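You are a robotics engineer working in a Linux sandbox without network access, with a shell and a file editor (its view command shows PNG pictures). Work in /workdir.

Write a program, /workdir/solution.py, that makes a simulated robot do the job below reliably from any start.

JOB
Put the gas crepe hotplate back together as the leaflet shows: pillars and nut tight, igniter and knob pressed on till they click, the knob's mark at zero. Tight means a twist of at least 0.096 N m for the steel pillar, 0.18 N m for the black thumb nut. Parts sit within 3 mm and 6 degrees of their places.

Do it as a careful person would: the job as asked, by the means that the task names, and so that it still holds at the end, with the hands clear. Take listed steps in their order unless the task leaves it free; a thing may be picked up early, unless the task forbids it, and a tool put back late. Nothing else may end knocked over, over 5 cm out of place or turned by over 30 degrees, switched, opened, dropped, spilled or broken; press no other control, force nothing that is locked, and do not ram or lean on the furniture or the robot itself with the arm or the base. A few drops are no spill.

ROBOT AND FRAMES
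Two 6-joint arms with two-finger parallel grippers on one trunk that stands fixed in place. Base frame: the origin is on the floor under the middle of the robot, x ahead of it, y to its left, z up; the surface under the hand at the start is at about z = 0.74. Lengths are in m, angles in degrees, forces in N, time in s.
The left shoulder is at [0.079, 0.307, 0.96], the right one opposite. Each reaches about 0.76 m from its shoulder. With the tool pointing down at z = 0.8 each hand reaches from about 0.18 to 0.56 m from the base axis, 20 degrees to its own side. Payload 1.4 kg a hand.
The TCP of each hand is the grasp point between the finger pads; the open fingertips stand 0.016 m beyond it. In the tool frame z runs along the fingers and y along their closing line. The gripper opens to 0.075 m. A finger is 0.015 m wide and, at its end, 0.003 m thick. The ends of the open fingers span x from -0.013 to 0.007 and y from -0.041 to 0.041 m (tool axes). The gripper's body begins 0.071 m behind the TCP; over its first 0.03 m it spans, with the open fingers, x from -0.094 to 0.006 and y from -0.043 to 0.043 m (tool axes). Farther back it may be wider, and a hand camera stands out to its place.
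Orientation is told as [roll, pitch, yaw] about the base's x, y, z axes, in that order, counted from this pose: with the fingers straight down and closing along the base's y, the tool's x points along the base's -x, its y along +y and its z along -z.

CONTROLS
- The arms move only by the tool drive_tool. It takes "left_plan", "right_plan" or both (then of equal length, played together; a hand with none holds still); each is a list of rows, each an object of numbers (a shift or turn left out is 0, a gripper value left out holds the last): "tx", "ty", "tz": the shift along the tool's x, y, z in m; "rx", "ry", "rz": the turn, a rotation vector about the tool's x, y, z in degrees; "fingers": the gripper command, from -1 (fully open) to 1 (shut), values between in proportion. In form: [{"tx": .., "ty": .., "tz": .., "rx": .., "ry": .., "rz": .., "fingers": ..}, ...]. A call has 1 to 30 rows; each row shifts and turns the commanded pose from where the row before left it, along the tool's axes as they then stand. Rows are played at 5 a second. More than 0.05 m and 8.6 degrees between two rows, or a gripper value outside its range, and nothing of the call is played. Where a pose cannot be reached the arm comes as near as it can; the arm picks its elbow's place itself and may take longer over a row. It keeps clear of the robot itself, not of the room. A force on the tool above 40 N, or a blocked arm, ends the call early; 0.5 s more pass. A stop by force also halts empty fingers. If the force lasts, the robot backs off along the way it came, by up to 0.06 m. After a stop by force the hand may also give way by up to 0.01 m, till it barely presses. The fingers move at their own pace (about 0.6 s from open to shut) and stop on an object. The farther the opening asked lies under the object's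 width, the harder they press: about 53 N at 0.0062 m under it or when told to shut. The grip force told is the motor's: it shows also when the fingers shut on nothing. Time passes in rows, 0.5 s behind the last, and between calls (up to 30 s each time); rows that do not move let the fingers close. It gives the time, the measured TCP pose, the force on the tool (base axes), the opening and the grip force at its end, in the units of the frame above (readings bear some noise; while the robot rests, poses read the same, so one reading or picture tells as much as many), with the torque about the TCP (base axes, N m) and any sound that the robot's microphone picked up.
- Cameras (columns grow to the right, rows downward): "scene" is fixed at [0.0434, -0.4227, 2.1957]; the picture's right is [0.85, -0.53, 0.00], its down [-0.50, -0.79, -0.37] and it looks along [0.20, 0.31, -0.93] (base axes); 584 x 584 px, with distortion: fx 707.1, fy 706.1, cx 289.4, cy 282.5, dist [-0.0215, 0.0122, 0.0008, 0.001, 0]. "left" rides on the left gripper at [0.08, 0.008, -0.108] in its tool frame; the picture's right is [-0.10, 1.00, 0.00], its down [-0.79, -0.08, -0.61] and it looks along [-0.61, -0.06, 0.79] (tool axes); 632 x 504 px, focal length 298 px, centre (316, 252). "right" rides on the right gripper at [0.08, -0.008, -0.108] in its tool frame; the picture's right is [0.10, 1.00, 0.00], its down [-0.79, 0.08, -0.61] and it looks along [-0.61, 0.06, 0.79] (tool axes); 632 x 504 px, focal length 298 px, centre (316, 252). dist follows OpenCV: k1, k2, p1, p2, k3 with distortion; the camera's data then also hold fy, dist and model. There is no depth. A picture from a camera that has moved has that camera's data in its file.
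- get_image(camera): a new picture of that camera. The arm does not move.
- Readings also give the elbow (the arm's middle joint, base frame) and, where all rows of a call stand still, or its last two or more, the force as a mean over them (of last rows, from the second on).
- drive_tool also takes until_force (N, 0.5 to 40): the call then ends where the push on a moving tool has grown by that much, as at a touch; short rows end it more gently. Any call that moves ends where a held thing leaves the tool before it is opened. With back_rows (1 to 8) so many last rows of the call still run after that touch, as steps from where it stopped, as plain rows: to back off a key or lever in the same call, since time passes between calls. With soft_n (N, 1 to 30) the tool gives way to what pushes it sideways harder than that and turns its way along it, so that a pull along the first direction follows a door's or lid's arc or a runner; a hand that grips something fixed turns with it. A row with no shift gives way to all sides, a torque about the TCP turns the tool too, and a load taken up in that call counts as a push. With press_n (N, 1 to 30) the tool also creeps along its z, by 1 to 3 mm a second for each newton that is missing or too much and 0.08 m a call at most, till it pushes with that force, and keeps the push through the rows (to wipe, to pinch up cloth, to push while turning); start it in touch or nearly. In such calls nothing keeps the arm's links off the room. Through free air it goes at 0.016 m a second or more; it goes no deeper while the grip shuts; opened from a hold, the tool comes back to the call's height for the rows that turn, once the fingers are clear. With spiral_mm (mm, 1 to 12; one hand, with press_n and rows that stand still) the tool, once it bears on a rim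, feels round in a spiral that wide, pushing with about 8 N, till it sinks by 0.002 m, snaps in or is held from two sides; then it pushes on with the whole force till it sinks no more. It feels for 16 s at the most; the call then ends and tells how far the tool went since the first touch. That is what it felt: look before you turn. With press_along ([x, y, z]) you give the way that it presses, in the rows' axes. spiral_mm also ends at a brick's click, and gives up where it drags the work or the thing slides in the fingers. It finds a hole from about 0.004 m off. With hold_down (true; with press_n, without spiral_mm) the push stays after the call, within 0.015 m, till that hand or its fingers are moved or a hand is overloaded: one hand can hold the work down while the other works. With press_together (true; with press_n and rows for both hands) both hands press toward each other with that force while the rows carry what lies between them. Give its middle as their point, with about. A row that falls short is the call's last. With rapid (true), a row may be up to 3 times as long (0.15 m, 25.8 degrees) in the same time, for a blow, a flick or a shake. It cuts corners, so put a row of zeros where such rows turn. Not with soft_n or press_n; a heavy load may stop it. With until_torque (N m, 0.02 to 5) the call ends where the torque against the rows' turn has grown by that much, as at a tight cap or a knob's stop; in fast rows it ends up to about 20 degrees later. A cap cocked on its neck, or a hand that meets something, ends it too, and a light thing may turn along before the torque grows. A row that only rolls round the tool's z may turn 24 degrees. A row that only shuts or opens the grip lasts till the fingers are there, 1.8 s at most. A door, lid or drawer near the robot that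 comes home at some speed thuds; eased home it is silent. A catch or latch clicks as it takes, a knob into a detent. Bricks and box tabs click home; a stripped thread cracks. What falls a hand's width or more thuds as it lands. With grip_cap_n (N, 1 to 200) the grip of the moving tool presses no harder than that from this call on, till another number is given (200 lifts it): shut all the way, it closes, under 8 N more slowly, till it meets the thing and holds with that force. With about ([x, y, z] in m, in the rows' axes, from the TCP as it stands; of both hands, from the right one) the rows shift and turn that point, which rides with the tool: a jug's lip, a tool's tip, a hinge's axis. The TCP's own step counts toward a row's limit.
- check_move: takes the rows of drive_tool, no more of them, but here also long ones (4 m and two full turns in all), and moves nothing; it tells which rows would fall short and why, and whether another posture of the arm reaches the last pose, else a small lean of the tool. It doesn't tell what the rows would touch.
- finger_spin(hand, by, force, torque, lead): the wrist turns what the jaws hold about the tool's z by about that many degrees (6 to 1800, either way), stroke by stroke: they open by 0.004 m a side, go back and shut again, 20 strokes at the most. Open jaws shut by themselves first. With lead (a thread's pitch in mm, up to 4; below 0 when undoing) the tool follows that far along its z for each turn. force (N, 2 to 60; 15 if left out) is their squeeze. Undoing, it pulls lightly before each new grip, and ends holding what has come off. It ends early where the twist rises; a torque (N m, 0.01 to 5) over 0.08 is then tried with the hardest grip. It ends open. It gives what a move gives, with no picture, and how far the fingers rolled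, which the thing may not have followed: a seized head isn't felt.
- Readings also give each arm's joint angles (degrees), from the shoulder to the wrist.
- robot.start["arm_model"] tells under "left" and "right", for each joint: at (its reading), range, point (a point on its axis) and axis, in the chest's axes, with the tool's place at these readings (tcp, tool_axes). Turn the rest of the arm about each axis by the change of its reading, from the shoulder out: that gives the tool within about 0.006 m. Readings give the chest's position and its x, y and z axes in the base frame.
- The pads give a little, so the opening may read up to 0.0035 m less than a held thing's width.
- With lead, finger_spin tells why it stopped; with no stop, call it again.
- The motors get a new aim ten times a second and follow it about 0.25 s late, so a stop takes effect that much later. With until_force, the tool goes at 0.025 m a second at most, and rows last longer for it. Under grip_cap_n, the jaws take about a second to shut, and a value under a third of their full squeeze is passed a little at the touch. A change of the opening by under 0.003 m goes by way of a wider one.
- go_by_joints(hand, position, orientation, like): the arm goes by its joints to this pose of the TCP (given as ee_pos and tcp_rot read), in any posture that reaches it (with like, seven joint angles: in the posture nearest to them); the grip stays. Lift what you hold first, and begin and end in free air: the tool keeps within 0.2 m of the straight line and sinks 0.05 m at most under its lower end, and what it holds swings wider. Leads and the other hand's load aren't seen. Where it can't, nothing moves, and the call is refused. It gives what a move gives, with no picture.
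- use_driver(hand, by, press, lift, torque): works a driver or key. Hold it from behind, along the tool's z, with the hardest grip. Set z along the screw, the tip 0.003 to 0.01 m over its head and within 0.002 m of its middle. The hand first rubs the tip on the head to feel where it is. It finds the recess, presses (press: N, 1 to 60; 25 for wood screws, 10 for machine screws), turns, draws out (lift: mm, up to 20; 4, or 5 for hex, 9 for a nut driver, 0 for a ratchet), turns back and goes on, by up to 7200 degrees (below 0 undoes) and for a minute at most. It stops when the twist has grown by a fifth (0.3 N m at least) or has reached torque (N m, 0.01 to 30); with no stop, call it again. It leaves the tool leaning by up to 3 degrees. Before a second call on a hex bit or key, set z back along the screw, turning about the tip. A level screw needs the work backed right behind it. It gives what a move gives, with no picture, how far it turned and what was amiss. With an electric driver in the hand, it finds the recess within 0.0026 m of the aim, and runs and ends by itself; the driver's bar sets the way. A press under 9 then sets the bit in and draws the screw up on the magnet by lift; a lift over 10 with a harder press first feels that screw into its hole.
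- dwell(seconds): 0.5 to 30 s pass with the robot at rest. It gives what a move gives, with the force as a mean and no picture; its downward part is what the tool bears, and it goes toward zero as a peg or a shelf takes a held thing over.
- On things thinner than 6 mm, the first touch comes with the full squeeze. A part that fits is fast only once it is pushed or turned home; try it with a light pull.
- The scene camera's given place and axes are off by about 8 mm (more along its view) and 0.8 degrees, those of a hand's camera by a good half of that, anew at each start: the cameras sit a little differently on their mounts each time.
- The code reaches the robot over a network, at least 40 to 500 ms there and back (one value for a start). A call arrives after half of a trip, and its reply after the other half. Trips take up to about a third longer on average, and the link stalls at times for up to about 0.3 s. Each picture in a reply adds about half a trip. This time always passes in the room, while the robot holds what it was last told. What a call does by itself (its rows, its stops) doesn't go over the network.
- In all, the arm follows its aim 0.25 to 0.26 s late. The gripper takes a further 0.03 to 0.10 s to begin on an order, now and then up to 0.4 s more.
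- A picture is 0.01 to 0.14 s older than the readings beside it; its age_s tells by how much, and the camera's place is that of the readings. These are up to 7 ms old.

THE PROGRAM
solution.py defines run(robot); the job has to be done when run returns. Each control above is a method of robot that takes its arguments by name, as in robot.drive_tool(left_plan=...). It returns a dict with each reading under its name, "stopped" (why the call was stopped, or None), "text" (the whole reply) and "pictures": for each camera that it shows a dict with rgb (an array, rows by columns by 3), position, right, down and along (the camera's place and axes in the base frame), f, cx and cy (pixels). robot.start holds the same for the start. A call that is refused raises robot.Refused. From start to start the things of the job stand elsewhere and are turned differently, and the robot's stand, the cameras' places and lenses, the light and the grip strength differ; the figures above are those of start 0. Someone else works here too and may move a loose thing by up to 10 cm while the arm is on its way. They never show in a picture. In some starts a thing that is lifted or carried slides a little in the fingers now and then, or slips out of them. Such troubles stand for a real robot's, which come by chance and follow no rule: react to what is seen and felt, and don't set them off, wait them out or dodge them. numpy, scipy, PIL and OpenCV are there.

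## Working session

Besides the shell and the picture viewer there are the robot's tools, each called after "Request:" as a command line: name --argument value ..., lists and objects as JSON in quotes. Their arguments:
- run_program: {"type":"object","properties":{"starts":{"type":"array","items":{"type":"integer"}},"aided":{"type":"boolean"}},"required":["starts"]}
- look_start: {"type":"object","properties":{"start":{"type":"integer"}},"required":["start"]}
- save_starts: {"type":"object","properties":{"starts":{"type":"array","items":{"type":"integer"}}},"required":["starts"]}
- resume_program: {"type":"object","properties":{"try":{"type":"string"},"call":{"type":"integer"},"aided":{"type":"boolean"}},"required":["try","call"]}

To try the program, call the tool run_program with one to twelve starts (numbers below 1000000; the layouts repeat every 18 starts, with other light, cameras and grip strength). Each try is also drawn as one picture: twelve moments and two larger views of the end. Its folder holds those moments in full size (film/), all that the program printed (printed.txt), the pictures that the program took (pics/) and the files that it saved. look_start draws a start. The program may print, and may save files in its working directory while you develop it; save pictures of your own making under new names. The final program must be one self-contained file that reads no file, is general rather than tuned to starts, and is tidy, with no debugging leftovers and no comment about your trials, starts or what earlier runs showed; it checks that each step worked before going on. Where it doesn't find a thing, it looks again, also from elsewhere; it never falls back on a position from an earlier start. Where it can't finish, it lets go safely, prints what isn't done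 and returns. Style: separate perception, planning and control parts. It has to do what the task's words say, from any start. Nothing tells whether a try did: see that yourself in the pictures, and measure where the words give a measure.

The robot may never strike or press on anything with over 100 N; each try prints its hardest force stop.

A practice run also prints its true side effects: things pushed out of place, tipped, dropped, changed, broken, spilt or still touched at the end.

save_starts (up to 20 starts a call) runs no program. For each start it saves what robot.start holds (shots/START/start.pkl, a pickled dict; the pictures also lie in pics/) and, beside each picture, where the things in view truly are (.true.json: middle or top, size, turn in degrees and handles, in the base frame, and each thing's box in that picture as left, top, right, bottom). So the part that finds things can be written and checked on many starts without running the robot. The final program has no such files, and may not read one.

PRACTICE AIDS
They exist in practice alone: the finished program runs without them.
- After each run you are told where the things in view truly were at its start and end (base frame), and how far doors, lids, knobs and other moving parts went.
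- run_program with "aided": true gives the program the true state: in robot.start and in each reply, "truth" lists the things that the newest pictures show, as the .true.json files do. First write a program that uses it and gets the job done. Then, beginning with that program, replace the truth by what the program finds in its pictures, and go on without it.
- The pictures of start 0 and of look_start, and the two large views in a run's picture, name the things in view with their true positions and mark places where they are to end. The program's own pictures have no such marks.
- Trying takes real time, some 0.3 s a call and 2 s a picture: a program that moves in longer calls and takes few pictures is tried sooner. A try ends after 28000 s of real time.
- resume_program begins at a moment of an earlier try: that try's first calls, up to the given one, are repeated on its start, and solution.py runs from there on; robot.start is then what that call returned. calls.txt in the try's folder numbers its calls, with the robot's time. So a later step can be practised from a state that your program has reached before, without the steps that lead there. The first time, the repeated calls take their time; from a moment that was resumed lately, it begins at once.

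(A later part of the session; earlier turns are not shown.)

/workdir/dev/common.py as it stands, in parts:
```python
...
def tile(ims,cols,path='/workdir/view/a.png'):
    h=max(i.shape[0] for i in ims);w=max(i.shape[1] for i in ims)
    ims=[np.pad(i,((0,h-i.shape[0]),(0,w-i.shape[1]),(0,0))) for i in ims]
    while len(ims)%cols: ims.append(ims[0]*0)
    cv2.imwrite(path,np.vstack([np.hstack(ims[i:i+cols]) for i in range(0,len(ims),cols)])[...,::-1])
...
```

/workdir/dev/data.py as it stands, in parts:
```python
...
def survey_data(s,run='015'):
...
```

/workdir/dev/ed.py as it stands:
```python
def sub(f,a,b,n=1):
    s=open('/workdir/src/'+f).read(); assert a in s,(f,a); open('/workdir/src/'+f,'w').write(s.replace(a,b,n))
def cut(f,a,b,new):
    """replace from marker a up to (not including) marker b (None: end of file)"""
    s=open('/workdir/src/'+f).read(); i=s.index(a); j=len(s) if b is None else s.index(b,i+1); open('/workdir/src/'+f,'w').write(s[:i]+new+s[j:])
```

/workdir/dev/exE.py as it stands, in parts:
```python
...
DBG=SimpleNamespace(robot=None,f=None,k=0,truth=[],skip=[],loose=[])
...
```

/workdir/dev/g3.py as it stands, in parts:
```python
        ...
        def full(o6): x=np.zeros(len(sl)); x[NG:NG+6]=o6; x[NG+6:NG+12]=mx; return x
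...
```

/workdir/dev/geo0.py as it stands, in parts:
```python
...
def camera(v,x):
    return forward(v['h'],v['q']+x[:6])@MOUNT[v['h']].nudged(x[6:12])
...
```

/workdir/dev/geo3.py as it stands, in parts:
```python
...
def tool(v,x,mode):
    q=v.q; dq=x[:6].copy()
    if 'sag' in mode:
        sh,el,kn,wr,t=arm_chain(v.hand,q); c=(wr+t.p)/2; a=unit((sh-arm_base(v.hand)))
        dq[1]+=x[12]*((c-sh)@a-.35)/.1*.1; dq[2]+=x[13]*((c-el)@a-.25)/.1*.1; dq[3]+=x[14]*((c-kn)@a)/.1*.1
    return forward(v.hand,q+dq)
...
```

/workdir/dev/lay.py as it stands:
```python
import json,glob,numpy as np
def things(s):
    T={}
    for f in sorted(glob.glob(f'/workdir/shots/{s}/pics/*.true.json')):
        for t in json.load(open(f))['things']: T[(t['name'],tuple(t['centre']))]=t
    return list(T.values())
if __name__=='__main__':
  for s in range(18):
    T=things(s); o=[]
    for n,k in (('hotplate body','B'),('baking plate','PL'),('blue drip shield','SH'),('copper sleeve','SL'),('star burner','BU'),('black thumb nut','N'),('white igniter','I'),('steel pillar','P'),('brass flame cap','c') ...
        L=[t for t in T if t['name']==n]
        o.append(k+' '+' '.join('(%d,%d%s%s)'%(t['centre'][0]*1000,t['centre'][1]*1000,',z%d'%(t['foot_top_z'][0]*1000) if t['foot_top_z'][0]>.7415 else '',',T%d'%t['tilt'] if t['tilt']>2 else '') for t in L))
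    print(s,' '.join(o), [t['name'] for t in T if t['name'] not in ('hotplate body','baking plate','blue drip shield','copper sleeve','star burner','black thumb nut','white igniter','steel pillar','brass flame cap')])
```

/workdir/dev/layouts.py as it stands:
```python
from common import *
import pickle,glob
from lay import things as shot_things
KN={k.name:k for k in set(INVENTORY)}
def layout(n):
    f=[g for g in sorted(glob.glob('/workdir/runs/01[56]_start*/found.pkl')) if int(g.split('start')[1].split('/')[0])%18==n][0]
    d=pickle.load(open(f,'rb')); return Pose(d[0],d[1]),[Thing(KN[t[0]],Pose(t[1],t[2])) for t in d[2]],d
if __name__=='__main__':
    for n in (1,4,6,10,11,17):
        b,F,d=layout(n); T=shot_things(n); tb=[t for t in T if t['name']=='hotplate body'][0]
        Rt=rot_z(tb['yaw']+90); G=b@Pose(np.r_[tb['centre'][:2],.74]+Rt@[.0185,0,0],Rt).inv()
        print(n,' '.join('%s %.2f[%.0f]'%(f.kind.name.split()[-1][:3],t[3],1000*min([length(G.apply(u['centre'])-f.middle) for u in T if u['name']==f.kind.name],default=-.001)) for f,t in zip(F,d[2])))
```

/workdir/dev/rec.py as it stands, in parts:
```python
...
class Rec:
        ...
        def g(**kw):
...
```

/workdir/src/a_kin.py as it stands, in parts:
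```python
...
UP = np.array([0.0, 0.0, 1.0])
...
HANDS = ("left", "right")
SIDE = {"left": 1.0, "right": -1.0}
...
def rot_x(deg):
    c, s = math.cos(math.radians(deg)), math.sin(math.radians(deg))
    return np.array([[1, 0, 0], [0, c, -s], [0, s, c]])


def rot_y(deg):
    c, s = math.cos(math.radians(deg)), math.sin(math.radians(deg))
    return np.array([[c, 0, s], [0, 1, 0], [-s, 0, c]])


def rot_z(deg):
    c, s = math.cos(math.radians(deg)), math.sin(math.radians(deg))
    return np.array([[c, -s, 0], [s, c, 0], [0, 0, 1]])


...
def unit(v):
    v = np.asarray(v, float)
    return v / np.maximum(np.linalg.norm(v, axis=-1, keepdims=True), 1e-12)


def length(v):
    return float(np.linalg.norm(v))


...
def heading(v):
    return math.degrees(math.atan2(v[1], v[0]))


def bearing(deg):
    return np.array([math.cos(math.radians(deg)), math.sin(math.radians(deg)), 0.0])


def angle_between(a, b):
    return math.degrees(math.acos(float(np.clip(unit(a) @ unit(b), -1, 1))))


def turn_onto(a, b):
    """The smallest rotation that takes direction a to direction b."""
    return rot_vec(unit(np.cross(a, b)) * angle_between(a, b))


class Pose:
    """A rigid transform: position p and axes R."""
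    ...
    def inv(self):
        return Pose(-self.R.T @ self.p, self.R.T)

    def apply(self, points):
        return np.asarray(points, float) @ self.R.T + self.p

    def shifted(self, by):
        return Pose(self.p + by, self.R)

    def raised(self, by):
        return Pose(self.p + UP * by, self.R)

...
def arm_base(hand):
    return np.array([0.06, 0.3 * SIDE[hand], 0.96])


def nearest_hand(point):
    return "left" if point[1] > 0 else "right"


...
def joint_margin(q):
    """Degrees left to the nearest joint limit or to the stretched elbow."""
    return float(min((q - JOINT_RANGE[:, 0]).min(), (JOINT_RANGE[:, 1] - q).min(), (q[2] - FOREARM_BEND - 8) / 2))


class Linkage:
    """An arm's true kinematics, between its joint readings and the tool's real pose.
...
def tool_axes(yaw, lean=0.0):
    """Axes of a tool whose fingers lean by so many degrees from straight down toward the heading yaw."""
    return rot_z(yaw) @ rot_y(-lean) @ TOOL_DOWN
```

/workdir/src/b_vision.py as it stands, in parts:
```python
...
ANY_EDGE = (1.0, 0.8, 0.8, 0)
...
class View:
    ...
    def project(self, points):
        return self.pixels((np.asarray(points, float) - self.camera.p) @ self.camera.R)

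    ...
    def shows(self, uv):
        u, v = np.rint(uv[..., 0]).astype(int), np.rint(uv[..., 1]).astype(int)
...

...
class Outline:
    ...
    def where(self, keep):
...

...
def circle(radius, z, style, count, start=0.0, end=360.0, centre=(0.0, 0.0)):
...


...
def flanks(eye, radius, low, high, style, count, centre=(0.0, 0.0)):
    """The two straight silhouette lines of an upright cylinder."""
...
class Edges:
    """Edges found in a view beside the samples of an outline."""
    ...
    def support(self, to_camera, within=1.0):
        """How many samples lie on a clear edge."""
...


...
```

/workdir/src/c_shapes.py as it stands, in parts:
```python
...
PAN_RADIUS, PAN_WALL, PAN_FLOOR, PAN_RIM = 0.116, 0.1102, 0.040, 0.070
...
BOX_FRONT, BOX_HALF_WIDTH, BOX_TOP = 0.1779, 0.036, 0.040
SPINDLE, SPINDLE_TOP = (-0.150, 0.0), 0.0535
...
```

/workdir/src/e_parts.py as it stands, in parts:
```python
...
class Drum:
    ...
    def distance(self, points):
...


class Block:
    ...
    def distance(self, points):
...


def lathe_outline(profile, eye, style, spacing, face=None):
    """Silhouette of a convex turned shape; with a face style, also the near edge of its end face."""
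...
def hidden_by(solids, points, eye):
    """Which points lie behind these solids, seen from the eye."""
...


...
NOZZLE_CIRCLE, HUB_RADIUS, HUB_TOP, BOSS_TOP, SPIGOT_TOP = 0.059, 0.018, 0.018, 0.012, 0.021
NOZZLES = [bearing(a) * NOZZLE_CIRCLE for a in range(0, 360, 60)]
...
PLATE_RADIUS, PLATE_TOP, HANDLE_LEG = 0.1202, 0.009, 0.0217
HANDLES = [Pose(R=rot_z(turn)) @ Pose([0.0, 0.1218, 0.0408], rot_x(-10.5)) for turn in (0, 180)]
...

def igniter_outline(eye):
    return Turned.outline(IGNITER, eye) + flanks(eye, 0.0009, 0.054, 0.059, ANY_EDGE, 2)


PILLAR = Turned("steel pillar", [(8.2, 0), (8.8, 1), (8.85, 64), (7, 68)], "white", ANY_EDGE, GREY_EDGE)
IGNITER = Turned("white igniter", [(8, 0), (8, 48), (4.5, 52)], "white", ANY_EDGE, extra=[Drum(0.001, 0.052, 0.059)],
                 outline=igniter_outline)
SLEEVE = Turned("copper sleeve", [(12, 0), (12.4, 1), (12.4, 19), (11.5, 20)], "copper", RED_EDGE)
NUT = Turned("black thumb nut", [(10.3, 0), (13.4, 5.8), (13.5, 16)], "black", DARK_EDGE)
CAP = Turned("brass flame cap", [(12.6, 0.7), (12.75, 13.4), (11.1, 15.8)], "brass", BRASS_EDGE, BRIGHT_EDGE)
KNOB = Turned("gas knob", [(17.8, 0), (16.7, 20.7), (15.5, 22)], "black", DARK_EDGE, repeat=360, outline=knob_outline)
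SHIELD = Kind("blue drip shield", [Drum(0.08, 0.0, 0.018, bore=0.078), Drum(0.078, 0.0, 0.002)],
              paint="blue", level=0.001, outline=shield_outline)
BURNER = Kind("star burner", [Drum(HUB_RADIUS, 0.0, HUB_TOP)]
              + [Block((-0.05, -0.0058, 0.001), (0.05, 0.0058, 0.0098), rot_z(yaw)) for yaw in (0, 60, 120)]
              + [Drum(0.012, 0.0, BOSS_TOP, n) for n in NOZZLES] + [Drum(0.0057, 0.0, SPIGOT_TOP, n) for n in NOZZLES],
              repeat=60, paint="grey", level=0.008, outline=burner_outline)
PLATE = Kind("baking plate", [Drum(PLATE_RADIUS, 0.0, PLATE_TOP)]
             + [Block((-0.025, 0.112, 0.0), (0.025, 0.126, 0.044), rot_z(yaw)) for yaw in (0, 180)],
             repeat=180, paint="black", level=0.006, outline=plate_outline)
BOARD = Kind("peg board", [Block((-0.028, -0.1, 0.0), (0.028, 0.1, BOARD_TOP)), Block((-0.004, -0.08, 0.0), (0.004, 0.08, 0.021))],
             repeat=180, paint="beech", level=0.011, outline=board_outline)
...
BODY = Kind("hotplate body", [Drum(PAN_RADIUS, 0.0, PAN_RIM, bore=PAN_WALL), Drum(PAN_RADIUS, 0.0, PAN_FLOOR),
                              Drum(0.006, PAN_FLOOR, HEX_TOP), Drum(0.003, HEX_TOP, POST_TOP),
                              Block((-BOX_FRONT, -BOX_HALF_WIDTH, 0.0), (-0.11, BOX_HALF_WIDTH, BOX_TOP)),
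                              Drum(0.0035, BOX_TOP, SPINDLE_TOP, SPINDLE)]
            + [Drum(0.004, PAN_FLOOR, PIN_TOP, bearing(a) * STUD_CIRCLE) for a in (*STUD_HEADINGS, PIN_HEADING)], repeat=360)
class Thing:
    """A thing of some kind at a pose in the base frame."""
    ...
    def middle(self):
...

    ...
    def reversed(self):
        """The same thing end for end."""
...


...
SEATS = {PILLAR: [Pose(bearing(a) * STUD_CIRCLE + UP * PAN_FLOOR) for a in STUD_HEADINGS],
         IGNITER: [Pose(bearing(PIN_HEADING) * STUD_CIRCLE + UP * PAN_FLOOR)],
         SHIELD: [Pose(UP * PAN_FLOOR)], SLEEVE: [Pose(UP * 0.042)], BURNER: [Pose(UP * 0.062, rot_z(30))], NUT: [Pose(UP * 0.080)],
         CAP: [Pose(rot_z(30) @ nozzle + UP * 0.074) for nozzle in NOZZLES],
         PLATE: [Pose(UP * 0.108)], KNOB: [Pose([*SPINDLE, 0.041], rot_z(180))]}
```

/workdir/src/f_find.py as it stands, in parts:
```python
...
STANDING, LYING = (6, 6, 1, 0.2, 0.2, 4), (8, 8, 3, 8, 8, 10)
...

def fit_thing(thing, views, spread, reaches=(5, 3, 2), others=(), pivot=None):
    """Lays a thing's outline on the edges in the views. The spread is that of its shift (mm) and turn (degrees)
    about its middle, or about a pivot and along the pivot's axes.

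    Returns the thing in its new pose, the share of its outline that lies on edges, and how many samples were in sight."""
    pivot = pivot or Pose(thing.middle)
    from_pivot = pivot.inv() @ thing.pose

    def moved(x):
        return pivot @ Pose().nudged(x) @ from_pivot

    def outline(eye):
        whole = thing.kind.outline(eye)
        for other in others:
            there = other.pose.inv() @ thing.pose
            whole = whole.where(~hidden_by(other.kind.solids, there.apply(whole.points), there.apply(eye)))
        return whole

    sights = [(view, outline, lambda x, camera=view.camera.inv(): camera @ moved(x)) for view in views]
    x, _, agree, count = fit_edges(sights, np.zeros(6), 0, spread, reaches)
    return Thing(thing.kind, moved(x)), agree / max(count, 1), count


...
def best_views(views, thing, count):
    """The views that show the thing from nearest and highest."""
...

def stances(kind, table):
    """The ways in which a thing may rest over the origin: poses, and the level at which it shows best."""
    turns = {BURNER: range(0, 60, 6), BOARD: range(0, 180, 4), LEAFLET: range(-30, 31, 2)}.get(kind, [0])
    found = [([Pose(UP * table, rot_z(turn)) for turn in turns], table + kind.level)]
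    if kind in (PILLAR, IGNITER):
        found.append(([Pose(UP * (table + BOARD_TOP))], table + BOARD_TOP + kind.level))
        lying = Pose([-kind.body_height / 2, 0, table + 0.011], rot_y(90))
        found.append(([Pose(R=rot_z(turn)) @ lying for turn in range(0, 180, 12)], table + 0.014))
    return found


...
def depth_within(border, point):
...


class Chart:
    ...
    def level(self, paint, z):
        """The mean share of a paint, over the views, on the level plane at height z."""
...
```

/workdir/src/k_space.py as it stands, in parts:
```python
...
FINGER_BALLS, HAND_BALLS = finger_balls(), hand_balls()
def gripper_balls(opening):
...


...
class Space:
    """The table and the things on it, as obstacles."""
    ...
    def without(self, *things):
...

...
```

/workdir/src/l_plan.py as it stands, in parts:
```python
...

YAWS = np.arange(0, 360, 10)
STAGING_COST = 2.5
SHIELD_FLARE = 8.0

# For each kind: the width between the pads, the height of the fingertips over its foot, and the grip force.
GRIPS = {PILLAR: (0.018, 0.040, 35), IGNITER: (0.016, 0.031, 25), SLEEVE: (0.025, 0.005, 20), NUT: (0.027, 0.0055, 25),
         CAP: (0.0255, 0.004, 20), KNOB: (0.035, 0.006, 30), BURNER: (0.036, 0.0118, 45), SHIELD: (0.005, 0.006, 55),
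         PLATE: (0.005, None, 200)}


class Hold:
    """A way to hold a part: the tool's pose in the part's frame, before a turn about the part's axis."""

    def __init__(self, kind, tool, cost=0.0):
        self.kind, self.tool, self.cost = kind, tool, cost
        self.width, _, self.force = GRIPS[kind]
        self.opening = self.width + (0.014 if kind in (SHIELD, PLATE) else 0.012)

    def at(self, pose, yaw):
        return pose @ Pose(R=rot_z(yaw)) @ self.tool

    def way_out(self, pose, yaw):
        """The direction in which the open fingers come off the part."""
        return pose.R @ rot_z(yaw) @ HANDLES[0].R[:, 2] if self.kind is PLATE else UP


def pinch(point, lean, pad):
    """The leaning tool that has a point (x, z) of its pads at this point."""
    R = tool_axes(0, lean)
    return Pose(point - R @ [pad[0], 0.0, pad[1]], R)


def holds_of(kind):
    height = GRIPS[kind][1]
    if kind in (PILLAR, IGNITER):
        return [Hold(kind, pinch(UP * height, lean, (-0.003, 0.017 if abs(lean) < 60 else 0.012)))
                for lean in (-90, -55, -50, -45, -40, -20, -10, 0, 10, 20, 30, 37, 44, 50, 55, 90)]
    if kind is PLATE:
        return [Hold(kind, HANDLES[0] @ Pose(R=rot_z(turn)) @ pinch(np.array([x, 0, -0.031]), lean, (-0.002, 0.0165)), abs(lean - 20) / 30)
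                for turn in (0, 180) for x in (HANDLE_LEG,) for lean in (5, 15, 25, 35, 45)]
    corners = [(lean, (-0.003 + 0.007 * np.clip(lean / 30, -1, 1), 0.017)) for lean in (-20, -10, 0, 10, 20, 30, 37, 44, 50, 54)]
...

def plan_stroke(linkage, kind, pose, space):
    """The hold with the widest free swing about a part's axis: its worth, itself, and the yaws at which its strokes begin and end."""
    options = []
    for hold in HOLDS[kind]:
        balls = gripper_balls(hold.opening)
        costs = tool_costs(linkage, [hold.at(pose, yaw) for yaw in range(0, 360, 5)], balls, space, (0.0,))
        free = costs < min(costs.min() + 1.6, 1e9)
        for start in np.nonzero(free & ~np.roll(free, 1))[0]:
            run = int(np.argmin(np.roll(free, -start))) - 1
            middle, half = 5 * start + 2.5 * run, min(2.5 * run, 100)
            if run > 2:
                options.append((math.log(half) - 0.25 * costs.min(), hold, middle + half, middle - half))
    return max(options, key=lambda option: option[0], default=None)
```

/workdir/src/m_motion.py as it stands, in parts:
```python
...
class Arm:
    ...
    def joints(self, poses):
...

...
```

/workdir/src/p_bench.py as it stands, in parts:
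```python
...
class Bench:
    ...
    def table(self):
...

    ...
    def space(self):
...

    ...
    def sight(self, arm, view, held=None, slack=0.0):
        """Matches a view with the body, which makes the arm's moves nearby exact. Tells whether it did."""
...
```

```bash
cd /workdir/dev; cat > e1.py <<'E'
from ed import *
# seats
cut('e_parts.py','         SHIELD: [Pose(UP * PAN_FLOOR)]',None,'''         SHIELD: [Pose(UP * PAN_FLOOR)], SLEEVE: [Pose(UP * 0.0435)], BURNER: [Pose(UP * 0.0635, rot_z(30))], NUT: [Pose(UP * 0.082)],
         CAP: [Pose(rot_z(30) @ nozzle + UP * 0.0755) for nozzle in NOZZLES],
         PLATE: [Pose(UP * 0.101)], KNOB: [Pose([*SPINDLE, BOX_TOP], rot_z(180))]}
''')
cut('l_plan.py','YAWS = np.arange','def plan_stroke','''YAWS = np.arange(0, 360, 10)
STAGING_COST, DRAG_COST = 2.5, 10.0
SHIELD_FLARE = 8.0

# For each kind: the width between the pads, the height of the fingertips over its foot, and the grip force.
GRIPS = {PILLAR: (0.018, 0.040, 35), IGNITER: (0.016, 0.031, 25), SLEEVE: (0.025, 0.005, 20), NUT: (0.027, 0.0065, 25),
         CAP: (0.0255, 0.004, 20), KNOB: (0.035, 0.006, 30), BURNER: (0.0355, 0.0118, 45), SHIELD: (0.005, 0.006, 55),
         PLATE: (0.005, None, 200)}


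class Hold:
    """A way to hold a part: the tool's pose in the part's frame, before a turn about the part's axis.

    A hold that drags has the shut fingers lying on the part's top."""

    def __init__(self, kind, tool, cost=0.0, drags=False):
        self.kind, self.tool, self.cost, self.drags = kind, tool, cost, drags
        self.width, _, self.force = GRIPS[kind]
        self.opening = 0.0 if drags else self.width + (0.014 if kind in (SHIELD, PLATE) else 0.012)

    def at(self, pose, yaw):
        return pose @ Pose(R=rot_z(yaw)) @ self.tool

    def way_out(self, pose, yaw):
        """The direction in which the open fingers come off the part."""
        return pose.R @ rot_z(yaw) @ HANDLES[0].R[:, 2] if self.kind is PLATE else UP


def pinch(point, lean, pad):
    """The leaning tool that has a point (x, z) of its pads at this point."""
    R = tool_axes(0, lean)
    return Pose(point - R @ [pad[0], 0.0, pad[1]], R)


def holds_of(kind):
    height = GRIPS[kind][1]
    if kind in (PILLAR, IGNITER):
        return [Hold(kind, pinch(UP * (height + 0.012 * (60 < lean < 80)), lean, (-0.003, 0.016 if abs(lean) < 80 else 0.012)))
                for lean in (-100, -90, -55, -50, -45, -40, -20, -10, 0, 10, 20, 30, 37, 44, 50, 55, 60, 65, 70, 90, 100)]
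    if kind is PLATE:
        return [Hold(kind, HANDLES[0] @ Pose(R=rot_z(turn)) @ pinch(np.array([HANDLE_LEG, 0, -0.031]), lean, (-0.002, 0.0165)),
                     abs(lean - 20) / 30) for turn in (0, 180) for lean in (5, 15, 25, 35, 45)]
    corners = [(lean, (-0.003 + 0.007 * np.clip(lean / 30, -1, 1), 0.017)) for lean in (-20, -10, 0, 10, 20, 30, 37, 44, 50, 54)]
    if kind is SHIELD:
        walls = [Pose([0.0, side * 0.077, height], rot_x(-side * SHIELD_FLARE)) for side in (-1, 1)]
        return [Hold(kind, wall @ pinch(np.zeros(3), lean, pad)) for lean, pad in corners for wall in walls]
    return [Hold(kind, pinch(UP * height, lean, pad)) for lean, pad in corners]


def drags_of(kind):
    """The flat of the fingers on the far half of a part's top: this reaches farther than any pinch."""
    top = np.array([0.006, 0.0, HUB_TOP if kind is BURNER else kind.height])
    axes = [tool_axes(0, lean) @ rot_z(roll) for lean in (42, 48, 53, 57, 60, 63, 65) for roll in (-90, 90)]
    return [Hold(kind, Pose(top - R @ [-0.003, 0.0, 0.016] + UP * 0.0035, R), drags=True) for R in axes]


HOLDS = {kind: holds_of(kind) for kind in GRIPS}
DRAGS = {kind: drags_of(kind) for kind in (SLEEVE, BURNER, NUT, CAP, KNOB)}


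def tool_costs(linkage, tools, balls, space, rises=(0.0, 0.02, 0.045)):
    """How awkward it is to bring the tool straight down to each pose; infinite where it cannot be done."""
    leans = np.array([angle_between(tool.R[:, 2], -UP) for tool in tools])
    margins = np.array([joint_margin(linkage.joints(tool)) if lean < 72 else 0 for tool, lean in zip(tools, leans)])
    costs, good = np.full(len(tools), math.inf), np.nonzero(margins > 1.5)[0]
    if len(good):
        gap, floor = (np.reshape(gaps, (len(good), -1)).min(1)
                      for gaps in space.gaps(balls, [tools[k].raised(rise) for k in good for rise in rises]))
        low = np.array([space.table + 0.008 - (tools[k].apply(HAND_BALLS[:, :3])[:, 2] - HAND_BALLS[:, 3]).min() for k in good])
        crowding = np.array([0.26 - length(tools[k].apply([0.05, 0.0, -0.1])[:2]) for k in good])
        terms = [leans[good] / 35, (14 - margins[good]) / 9, (0.008 - gap) / 0.004, low / 0.004, crowding / 0.05]
        costs[good] = np.where((gap > 0.001) & (floor > 0.0012), np.sum(np.maximum(terms, 0) ** 2, 0), math.inf)
    return costs


def levelled(pose):
    """The pose of a lying round part, rolled so that its y axis is level."""
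    y = unit(np.cross(UP, pose.R[:, 2]))
    return Pose(pose.p, np.c_[np.cross(y, pose.R[:, 2]), y, pose.R[:, 2]]) if pose.tilt > 45 else pose


def hold_costs(linkage, holds, pose, space):
    """The cost of each hold, at each yaw, on a part with this pose."""
    kind, costs = holds[0].kind, np.full((len(holds), len(YAWS)), math.inf)
    step = 180 if pose.tilt > 45 or kind is PLATE else 60 if kind is BURNER and not holds[0].drags else 10
    if length((pose.p - arm_base(linkage.hand))[:2]) < 0.77 + kind.radius:
        for row, hold in enumerate(holds):
            tools = [hold.at(pose, yaw) for yaw in YAWS[::step // 10]]
            costs[row, ::step // 10] = hold.cost + tool_costs(linkage, tools, gripper_balls(hold.opening), space)
    return costs


class Leg:
    """One carry of a part by one hand, to its seat or to a stop on the table."""

    def __init__(self, hand, thing, hold, yaw, goal, cost):
        self.hand, self.thing, self.hold, self.yaw, self.goal, self.cost, self.final = hand, thing, hold, yaw, goal, cost, False


def best_leg(hand, thing, goal, first, second):
    """The leg by the cheapest hold that suits the tables of costs at both of its ends."""
    period = thing.kind.repeat // 10 or 1
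    first, second = (costs.reshape(len(costs), -1, period) for costs in (first, second))
    total = first.min(1) + second.min(1)
    row, offset = np.unravel_index(np.argmin(total), total.shape)
    pick, place = (YAWS[np.argmin(costs[row, :, offset]) * period + offset] for costs in (first, second))
    return Leg(hand, thing, HOLDS[thing.kind][row], pick, goal @ Pose(R=rot_z(place - pick)), total[row, offset])


def free_spots(radius, space, border, hands, count):
    """Places on the table, well apart, where a part can be left between two legs."""
    points = np.array([(x, y, space.table) for x in np.arange(0.2, 0.72, 0.02) for y in np.arange(-0.7, 0.7, 0.02)])
    room = np.min([thing.distance(points + UP * 0.004) for thing in space.things], 0) - radius
    room = np.minimum(room, [depth_within(border, point) - radius for point in points])
    reach = np.max([np.linalg.norm((points - arm_base(hand))[:, :2], axis=1) for hand in hands], 0)
    worth = np.where((room > 0.012) & (reach < 0.68), np.minimum(room, 0.06) - 0.25 * np.abs(reach - 0.45), -math.inf)
    spots = []
    while len(spots) < count and np.isfinite(worth.max()):
        spots.append(points[np.argmax(worth)])
        worth[np.linalg.norm(points - spots[-1], axis=1) < 0.05] = -math.inf
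    return spots


class Route:
    """The ways in which one part can get from where it is to a seat."""

    def __init__(self, linkages, thing, seat, space, border):
        thing.pose = levelled(thing.pose)
        self.linkages, self.thing, self.seat, self.space, self.border = linkages, thing, seat, space.without(thing), border
        self.picks, self.places = ({hand: self.costs(hand, pose) for hand in HANDS} for pose in (thing.pose, seat))

    def costs(self, hand, pose):
        return hold_costs(self.linkages[hand], HOLDS[self.thing.kind], pose, self.space)

    def direct(self):
        for hand in HANDS:
            leg = best_leg(hand, self.thing, self.seat, self.picks[hand], self.places[hand])
            leg.final = True
            yield leg

    def staged(self, first, second):
        """Legs that stand the part on the table, from where the second hand takes it on."""
        thing = self.thing
        for spot in free_spots(thing.kind.radius, self.space, self.border, (first, second), 8):
            stops = {hand: self.costs(hand, Pose(spot)) for hand in {first, second}}
            for steps in range(thing.kind.repeat // 10 or 1):
                there, onward = (np.roll(stops[hand], -steps, 1) for hand in (first, second))
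                leg = best_leg(first, thing, Pose(spot, rot_z(10 * steps)), self.picks[first], there)
                leg.cost += STAGING_COST + best_leg(second, thing, self.seat, onward, self.places[second]).cost
                yield leg

    def relaid(self, hand):
        """Legs that lay a lying part down elsewhere, from where it can be stood up."""
        thing, kind = self.thing, self.thing.kind
        spots = free_spots(kind.height / 2, self.space, self.border, [hand], 8)
        standing = np.min([self.costs(hand, Pose(spot)) for spot in spots] or [self.places[hand]], 0)
        for spot, turn in itertools.product(spots, range(0, 360, 30)):
            pose = Pose(spot, rot_z(turn)) @ Pose([-kind.height / 2, 0.0, kind.radius], rot_y(90))
            there = self.costs(hand, pose)
            leg = best_leg(hand, thing, pose, self.picks[hand], there)
            leg.cost += 2 * STAGING_COST + best_leg(hand, thing, pose, there, standing).cost
            yield leg

    def dragged(self, hand):
        """Legs that draw a far part nearer."""
        thing, linkage, holds = self.thing, self.linkages[hand], DRAGS[self.thing.kind]
        inward = (arm_base(hand) - thing.pose.p)[:2]
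        first = hold_costs(linkage, holds, thing.pose, self.space) if length(inward) > 0.68 else np.full(1, math.inf)
        for turn, way in itertools.product((0, -25, 25), (0.055, 0.03)) if np.isfinite(first.min()) else ():
            goal = thing.pose.shifted(bearing(heading(inward) + turn) * way)
            lane = np.linspace(thing.pose.p, goal.p, 6)[1:] + UP * 0.005
            if all(other.distance(lane).min() > thing.kind.radius + 0.004 for other in self.space.things):
                total = np.maximum(first, hold_costs(linkage, holds, goal, self.space))
                row, column = np.unravel_index(np.argmin(total), total.shape)
                yield Leg(hand, thing, holds[row], YAWS[column], goal, DRAG_COST + total[row, column] / 4 + abs(turn) / 20 - 20 * way)

    def first_leg(self):
        """The first leg of the cheapest way, or None."""
        thing, legs = self.thing, list(self.direct())

        def dearer_than(cost):
            return min(leg.cost for leg in legs) > cost

        for first, second in itertools.product(HANDS, HANDS):
            if dearer_than(self.picks[first].min() + self.places[second].min() + STAGING_COST + 1):
                legs += self.staged(first, second)
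        if np.isfinite(min(costs.min() for costs in self.places.values())):
            for hand in HANDS:
                if thing.pose.tilt > 45 and dearer_than(self.picks[hand].min() + 2 * STAGING_COST + 6):
                    legs += self.relaid(hand)
            if thing.pose.tilt < 45 and thing.kind in DRAGS and min(costs.min() for costs in self.picks.values()) > 6:
                legs += self.dragged(nearest_hand(thing.pose.p))
        best = min(legs, key=lambda leg: leg.cost)
        return best if np.isfinite(best.cost) else None


''')
E
python3 e1.py; cat > p14.py <<'E'
from layouts import *
import time
L={h:Linkage(h,np.zeros(10)) for h in HANDS}
def lean(T): return round(angle_between(T.R[:,2],-UP))
only=[k for k in SEATS if k.name.split()[-1][:3] in sys.argv[1].split(',')] or list(SEATS)
for n in map(int,sys.argv[2:]):
    b,F,d=layout(n); t0=time.time(); o=[]
    border=d[3] if len(d)>3 else np.float32(b.apply([[-.25,-.6,0],[.4,-.6,0],[.4,.6,0],[-.25,.6,0]])[:,None,:2])
    for kind,seats in SEATS.items():
        todo=[t for t in F if t.kind is kind]
        for seat in seats:
            if not todo: o.append('MISSING'); continue
            th=min(todo,key=lambda t:(t.pose.tilt>45,length(t.middle-b.p))); todo.remove(th); S=b@seat; txt=kind.name.split()[-1][:3]+':'
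            if kind is KNOB: th.pose=th.pose@Pose(R=rot_z(n*100))
            if th.pose.tilt>45:
                bo=[t for t in F if t.kind is BOARD][0]
                th.pose=min((th,th.reversed()),key=lambda t:bo.distance(t.pose.p)).pose; txt+='L'
                th.pose=Pose(th.pose.p,turn_onto(th.pose.R[:,2],th.pose.R[:,2]*[1,1,0])@th.pose.R) if th.middle[2]-b.p[2]<.0135 else th.pose
                th.pose=th.pose.raised(max(0,b.p[2]+kind.radius-th.middle[2]))
            if kind in only:
              for k in range(4):
                sp=Space(b.p[2],F+[Thing(BODY,b)]); g=Route(L,th,S,sp,border).first_leg()
                if g is None: txt+='NONE'; break
                txt+='%s%s%d/%d'%(g.hand[0],'D'*g.hold.drags,lean(g.hold.at(th.pose,g.yaw)),lean(g.hold.at(g.goal,g.yaw)))+'(%.1f)'%g.cost+('' if g.final else '>'); th.pose=g.goal
                if g.final: break
            th.pose=S
            if kind not in only: continue
            if kind in(PILLAR,NUT):
                st=[plan_stroke(L[h],kind,S,sp.without(th)) for h in HANDS]; txt+='['+','.join('%d@%d'%(x[2]-x[3],lean(x[1].tool)) if x else '-' for x in st)+']'
            o.append(txt)
    print(n,' '.join(o),'%.0fs'%(time.time()-t0),flush=True)
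E
export OMP_NUM_THREADS=1; (python3 p14.py pil,ign,sle,nut 0 8 9 14 2 > /tmp/a.txt 2>&1 &  python3 p14.py pil,ign,sle,nut 3 7 15 13 16 > /tmp/b.txt 2>&1; wait); cat /tmp/a.txt /tmp/b.txt
```

```text
0 pil:l10/10(0.3)[150@20,100@37] pil:l0/0(0.0)[200@0,125@30] pil:Ll30/60(3.7)[200@0,200@0] ign:l10/10(1.1) sle:r44/44(3.5) nut:r0/0(0.3)[200@0,160@20] 15s
8 pil:l50/50(4.1)[45@50,35@65] pil:Ll3/0(8.3)>l35/55(3.5)[200@10,95@50] pil:Ll20/70(4.3)[90@37,145@30] ign:l10/10(1.5) sle:r37/37(2.5) nut:l30/30(1.8)[105@44,105@50] 21s
9 pil:r30/30(2.0)[90@44,110@44] pil:l0/0(0.0)[200@0,150@20] pil:LNONE[115@30,200@0] ign:l0/0(1.1) sle:r0/0(0.3) nut:r37/37(2.5)[135@30,175@20] 8s
14 pil:l20/20(1.3)[110@30,80@50] pil:l0/0(0.0)[200@0,110@44] pil:Ll35/55(5.9)[200@10,200@0] ign:l10/10(1.1) sle:r30/30(1.7) nut:r30/30(1.5)[200@10,120@37] 13s
2 pil:l70/70(10.8)[-,-] pil:l30/30(2.0)[110@44,65@65] pil:l44/44(5.1)[65@65,105@44] ign:l30/30(3.3) sle:r50/50(4.6) nut:r50/50(4.2)[70@54,65@54] 9s
3 pil:l44/44(3.2)[85@50,60@50] pil:l0/0(0.0)[200@10,110@44] pil:l20/20(1.2)[110@30,200@10] ign:Ll35/55(7.5)>l10/10(1.3) sle:rD57/57(9.8)>r54/54(8.2) nut:r50/50(4.2)[130@37,105@37] 22s
7 pil:l10/10(0.3)[145@30,95@44] pil:l0/0(0.0)[200@0,120@37] pil:l0/0(0.0)[200@0,200@0] ign:Ll0/0(8.3)>l25/65(4.0) sle:r10/10(0.8) nut:r37/37(2.7)[200@0,140@30] 19s
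15 pil:l44/44(3.2)[70@50,45@50] pil:l0/0(0.0)[200@10,105@44] pil:l30/30(1.8)[105@37,200@10] ign:Ll35/55(7.3)>l10/10(1.3) sle:rD63/63(10.0)>r50/50(5.8) nut:rD53/53(9.5)>r44/44(3.3)[115@37,110@44] 17s
13 pil:r37/37(2.2)[20@55,95@44] pil:l10/10(0.3)[135@20,165@20] pil:l0/0(2.5)>r0/0(0.0)[60@44,200@0] ign:r20/20(1.6) sle:r0/0(0.4) nut:rD53/53(11.3)>r50/50(4.5)[90@44,145@20] 11s
16 pil:l30/30(1.9)[100@44,-] pil:l0/0(0.0)[200@0,35@65] pil:l0/0(0.0)[200@10,110@44] ign:l0/0(1.1) sle:rD57/57(9.6)>r50/50(4.8) nut:r54/54(5.3)[180@20,55@54] 5s
```

```bash
cd /workdir/dev; cat > q2.py <<'E'
from layouts import *
L={h:Linkage(h,np.zeros(10)) for h in HANDS}
def lean(T): return round(angle_between(T.R[:,2],-UP))
b,F,d=layout(2)
print(b.p,b.yaw,[(t.kind.name.split()[-1],np.round(t.pose.p[:2]*1000).tolist()) for t in F])
for h in HANDS:
  for way,turn in ((.035,0),(.043,0),(.043,15),(.043,25),(.08,0)):
    S=b@SEATS[PILLAR][0]; u=unit((arm_base(h)-S.p)*[1,1,0]); B=Pose(b.p+u*way,rot_z(turn*SIDE[h])@b.R); S=B@SEATS[PILLAR][0]
    sp=Space(b.p[2],F+[Thing(BODY,B)]); x=plan_stroke(L[h],PILLAR,S,sp); c=hold_costs(L[h],HOLDS[PILLAR],S,sp)
    pts=B.apply(np.concatenate([s.corners for s in BODY.solids]))
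    print(h,way,turn,'%.3f'%length((S.p-arm_base(h))[:2]),x and (x[2]-x[3],lean(x[1].tool)),'%.1f'%c.min(),np.isfinite(c).sum(1),'gap %.0f'%(1000*min(t.distance(pts).min() for t in F)))
b,F,d=layout(9); th=[t for t in F if t.pose.tilt>45][0]
for tilt,z in ((83,.753),(76,.757)):
    R=rot_z(2)@rot_y(tilt); th.pose=Pose(np.r_[th.middle[:2],z+b.p[2]-.74]-R[:,2]*.034,R); sp=Space(b.p[2],F+[Thing(BODY,b)]).without(th)
    for hold in HOLDS[PILLAR]:
        for yaw in (0,180):
            T=hold.at(levelled(th.pose),yaw)
            if lean(T)<60: print(tilt,lean(T),'%.0f'%joint_margin(L['left'].joints(T)),np.round(np.ravel(sp.gaps(gripper_balls(hold.opening),[T]))*1000,1),end=' | ')
    print()
print([(t.kind.name.split()[-1],np.round(t.pose.p[:2]*1000).tolist(),round(t.pose.yaw)) for t in F[:5]])
E
python3 q2.py
```

```text
[0.6666 0.0091 0.7404] 0.5917400434004776 [('leaflet', [835.0, 266.0]), ('plate', [665.0, 273.0]), ('shield', [710.0, -224.0]), ('burner', [550.0, -494.0]), ('board', [464.0, 314.0]), ('cap', [500.0, -188.0]), ('cap', [443.0, -41.0]), ('cap', [581.0, -231.0]), ('cap', [560.0, -283.0]), ('cap', [502.0, -247.0]), ('cap', [434.0, -295.0]), ('sleeve', [494.0, -309.0]), ('nut', [717.0, -391.0]), ('knob', [457.0, 165.0]), ('igniter', [493.0, 245.0]), ('pillar', [488.0, 289.0]), ('pillar', [603.0, 431.0]), ('pillar', [501.0, 357.0])]
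left 0.035 0 0.726 (np.float64(25.0), 65) 3.2 [0 0 0 0 0 0 0 0 0 0 0 0 0 0 0 0 3 4 4 0 0] gap 11
left 0.043 0 0.718 (np.float64(30.0), 65) 3.0 [0 0 0 0 0 0 0 0 0 0 0 0 0 0 0 2 4 4 4 0 0] gap 9
left 0.043 15 0.705 (np.float64(25.0), 65) 2.7 [0 0 0 0 0 0 0 0 0 0 0 0 0 0 0 3 3 5 4 0 0] gap 9
left 0.043 25 0.694 (np.float64(25.0), 50) 2.6 [0 0 0 0 0 0 0 0 0 0 0 0 0 0 4 4 5 5 6 0 0] gap 7
left 0.08 0 0.681 (np.float64(50.0), 50) 2.0 [0 0 0 0 0 0 0 0 0 0 0 0 0 0 6 6 6 7 6 0 0] gap 6
right 0.035 0 0.734 (np.float64(20.0), 65) 3.5 [0 0 0 0 0 0 0 0 0 0 0 0 0 0 0 0 2 4 3 0 0] gap 2
right 0.043 0 0.726 (np.float64(25.0), 65) 3.2 [0 0 0 0 0 0 0 0 0 0 0 0 0 0 0 0 3 4 4 0 0] gap 0
right 0.043 15 0.713 (np.float64(20.0), 65) 3.0 [0 0 0 0 0 0 0 0 0 0 0 0 0 0 0 2 3 4 4 0 0] gap 30
right 0.043 25 0.702 (np.float64(15.0), 65) 2.8 [0 0 0 0 0 0 0 0 0 0 0 0 0 0 2 4 3 5 4 0 0] gap 35
right 0.08 0 0.689 (np.float64(35.0), 50) 2.2 [0 0 0 0 0 0 0 0 0 0 0 0 0 0 4 5 5 6 6 0 0] gap 21
83 17 -56 [-5.2  6.2] | 83 7 -56 [-1.2  7.3] | 83 28 -58 [-0.7  9. ] | 83 33 -58 [-1.2  8.5] | 83 38 -59 [-1.7  8. ] | 83 43 -59 [-2.2  7.6] | 83 53 -34 [-9.   0.6] | 83 46 -29 [-2.9  6.8] | 83 39 -24 [-2.2  7.5] | 83 33 -16 [-1.6  8.1] | 83 28 -1 [-1.   8.7] | 83 23 9 [-0.4  9.3] | 83 18 15 [ 1.4 11.4] | 83 13 23 [ 2. 12.] | 83 7 43 [-1.2  7.4] | 83 17 49 [-0.5  6.4] | 
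76 24 -55 [-11.2  10.2] | 76 14 -56 [-2.1 11.3] | 76 21 -58 [ 4.8 14.5] | 76 26 -58 [ 4.2 13.9] | 76 31 -58 [ 3.7 13.4] | 76 36 -59 [ 3.2 12.9] | 76 56 -60 [-2.8  6.7] | 76 56 -36 [-11.   -1.4] | 76 46 -29 [ 1.8 11.6] | 76 39 -25 [ 2.5 12.2] | 76 32 -12 [ 3.2 13. ] | 76 26 3 [ 3.9 13.7] | 76 21 12 [ 4.5 14.3] | 76 16 21 [ 5.1 14.9] | 76 11 26 [ 8.5 18.4] | 76 6 31 [ 9.1 19.1] | 76 14 47 [ 3.3 11.4] | 76 24 47 [ 2.9 10.5] | 
[('leaflet', [701.0, 200.0], -5), ('plate', [541.0, 242.0], 4), ('shield', [643.0, -287.0], 0), ('burner', [404.0, -437.0], 7), ('board', [349.0, 256.0], 177)]
```

```bash
cd /workdir/dev; cat > q3.py <<'E'
from data import *
from layouts import layout
ims=[]
for s in (36,44,45,50):
    V,b,T=survey_data(s); _,F,_=layout(s%18)
    for th in F:
        if th.pose.tilt>45:
            for sign in (1,-1):
                W=[v for v in V if v.shows(v.project(th.pose.apply([[0,0,0],[0,0,.068]]))).all()]
                W.sort(key=lambda v:-(sign*(v.camera.p-th.middle)@th.pose.R[:,2])/length(v.camera.p-th.middle)**2)
                for v in W[:2]:
                    u=v.project(th.middle); r=.055*v.f/length(v.camera.p-th.middle)
                    im=cv2.warpAffine(v.rgb,np.array([[110/r,0,110-u[0]*110/r],[0,110/r,110-u[1]*110/r]]),(220,220),flags=cv2.INTER_CUBIC).clip(0,255).astype(np.uint8)
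                    cv2.putText(im,'%d %.2f %.2f'%(s,unit(v.camera.p-th.middle)@th.pose.R[:,2],length(v.camera.p-th.middle)),(2,12),0,.45,(255,255,0)); ims.append(im)
tile(ims,4)
E
python3 q3.py
```

```text
(no output)
```

View /workdir/view/a.png

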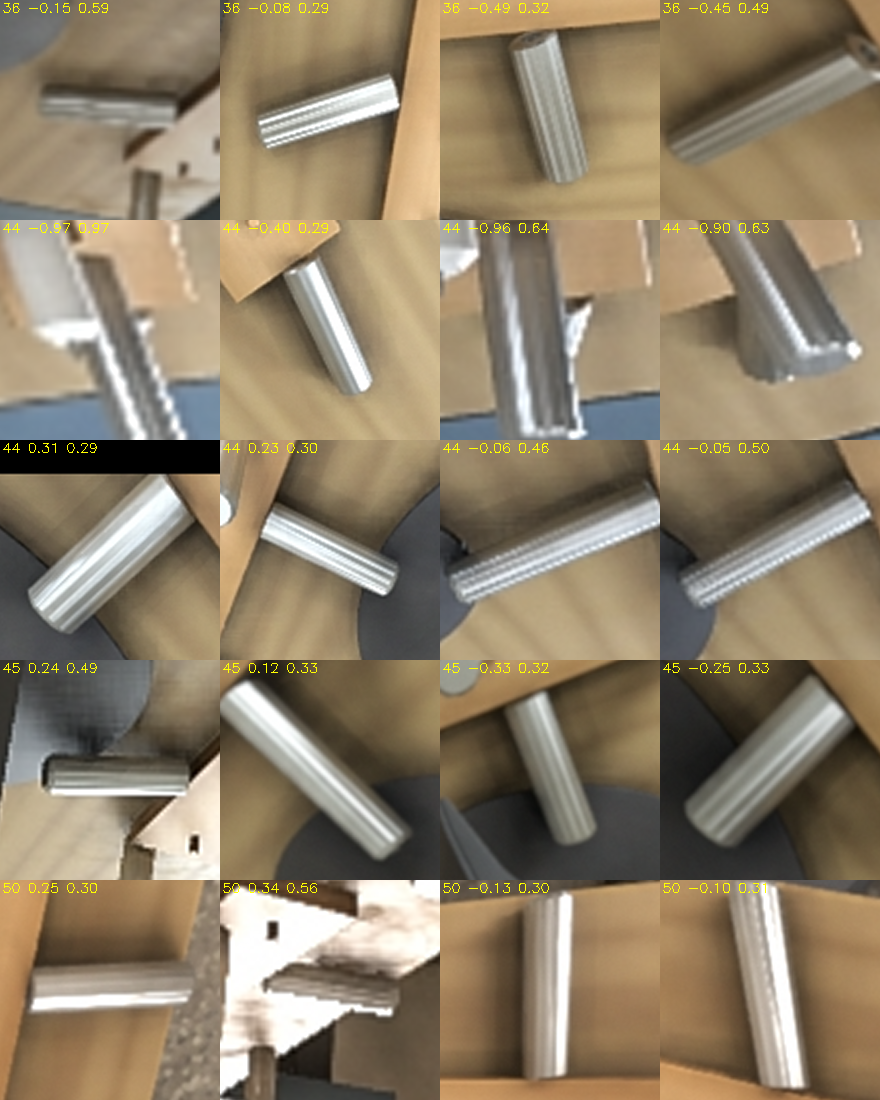

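```bash
cd /workdir/dev; cat > e2.py <<'E'
from ed import *
sub('e_parts.py','''def igniter_outline(eye):''','''def ends_outline(kind, eye):
    """What tells the two ends of a long part apart: the taper of its top and the hole in its foot."""
    outline = lathe_outline(kind.profile, eye, ANY_EDGE, 0.001)
    outline = outline.where(np.abs(outline.points[:, 2] - kind.body_height / 2) > kind.body_height / 2 - 0.0045)
    if -eye[2] > 0.3 * length(eye):
        outline += circle(0.0033, 0.0, ANY_EDGE, 20)
    return outline + flanks(eye, 0.0009, 0.053, 0.059, ANY_EDGE, 8) if kind is IGNITER else outline


def igniter_outline(eye):''')
sub('f_find.py','''    def outline(eye):
        whole = thing.kind.outline(eye)
        for other in others:
            there = other.pose.inv() @ thing.pose
            whole = whole.where(~hidden_by(other.kind.solids, there.apply(whole.points), there.apply(eye)))
        return whole
''','''    def outline(eye):
        return unhidden(thing.kind.outline(eye), thing.pose, eye, others)
''')
sub('f_find.py','''def fit_thing(''','''def unhidden(outline, pose, eye, others):
    """The part of an outline, in the frame of this pose, that the other things leave in sight."""
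    for other in others:
        there = other.pose.inv() @ pose
        outline = outline.where(~hidden_by(other.kind.solids, there.apply(outline.points), there.apply(eye)))
    return outline


def fit_thing(''')
sub('f_find.py','''def stances(''','''def orient_thing(thing, views, others):
    """A lying part, fitted anew and with its foot at the right end."""
    def evidence(guess):
        total = 0.0
        for view in views:
            pose = fit_thing(guess, [view], (1.5, 1.5, 1.5, 1, 1, 1), (3, 2), others)[0].pose
            eye, to_camera = pose.inv().apply(view.camera.p), view.camera.inv() @ pose
            edges = Edges(view, unhidden(ends_outline(thing.kind, eye), pose, eye, others), to_camera, 2)
            total += (edges.support(to_camera, 0.6) - 0.5 * len(edges.weight)) * (0.2 / length(eye)) ** 2
        return total

    thing = fit_thing(thing, views, LYING, (9, 5, 3, 2), others)[0]
    guesses = [fit_thing(end, views, LYING, (5, 3, 2), others)[0] for end in (thing, thing.reversed())]
    dbg("ends", [evidence(guess) for guess in guesses])  #DBG
    return max(guesses, key=evidence)


def stances(''')
E
python3 e2.py; cat >> common.py <<'E'
def dbg(*a,**k): print(*[np.round(x,2).tolist() if isinstance(x,list) else x for x in a])
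E
cat > q4.py <<'E'
from data import *
from layouts import layout
for s in (36,44,45,50,39,43,51):
    V,b,T=survey_data(s); _,F,_=layout(s%18); bo=[t for t in F if t.kind is BOARD][0]
    for th in F:
        if th.pose.tilt>45:
            others=[o for o in F if o is not th and o.distance(th.middle)<.1]
            t0=min((th,th.reversed()),key=lambda t:bo.distance(t.pose.p))
            W=best_views(V,th,4)
            r=orient_thing(t0,W,others)
            print(s,th.kind.name,len(W),'foot at board' if r.pose.R[:,2]@t0.pose.R[:,2]>0 else 'REVERSED',np.round(r.middle*1000),'tilt %.0f'%r.pose.tilt)
E
python3 q4.py
```

```text
ends [3.45, 2.8]
36 steel pillar 4 foot at board [321. 427. 750.] tilt 90
ends [1.06, 5.3]
44 steel pillar 1 REVERSED [413. 491. 748.] tilt 79
ends [10.11, 10.09]
44 steel pillar 4 foot at board [462. 332. 758.] tilt 82
ends [14.71, 12.28]
45 steel pillar 4 foot at board [414. 281. 756.] tilt 75
ends [8.25, 10.89]
50 steel pillar 3 REVERSED [282. 391. 750.] tilt 84
ends [25.07, 0.44]
39 white igniter 2 foot at board [317. 271. 747.] tilt 90
ends [12.18, -3.45]
43 white igniter 1 foot at board [231. 293. 752.] tilt 84
ends [7.6, -4.42]
51 white igniter 2 foot at board [334. 285. 745.] tilt 89
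```

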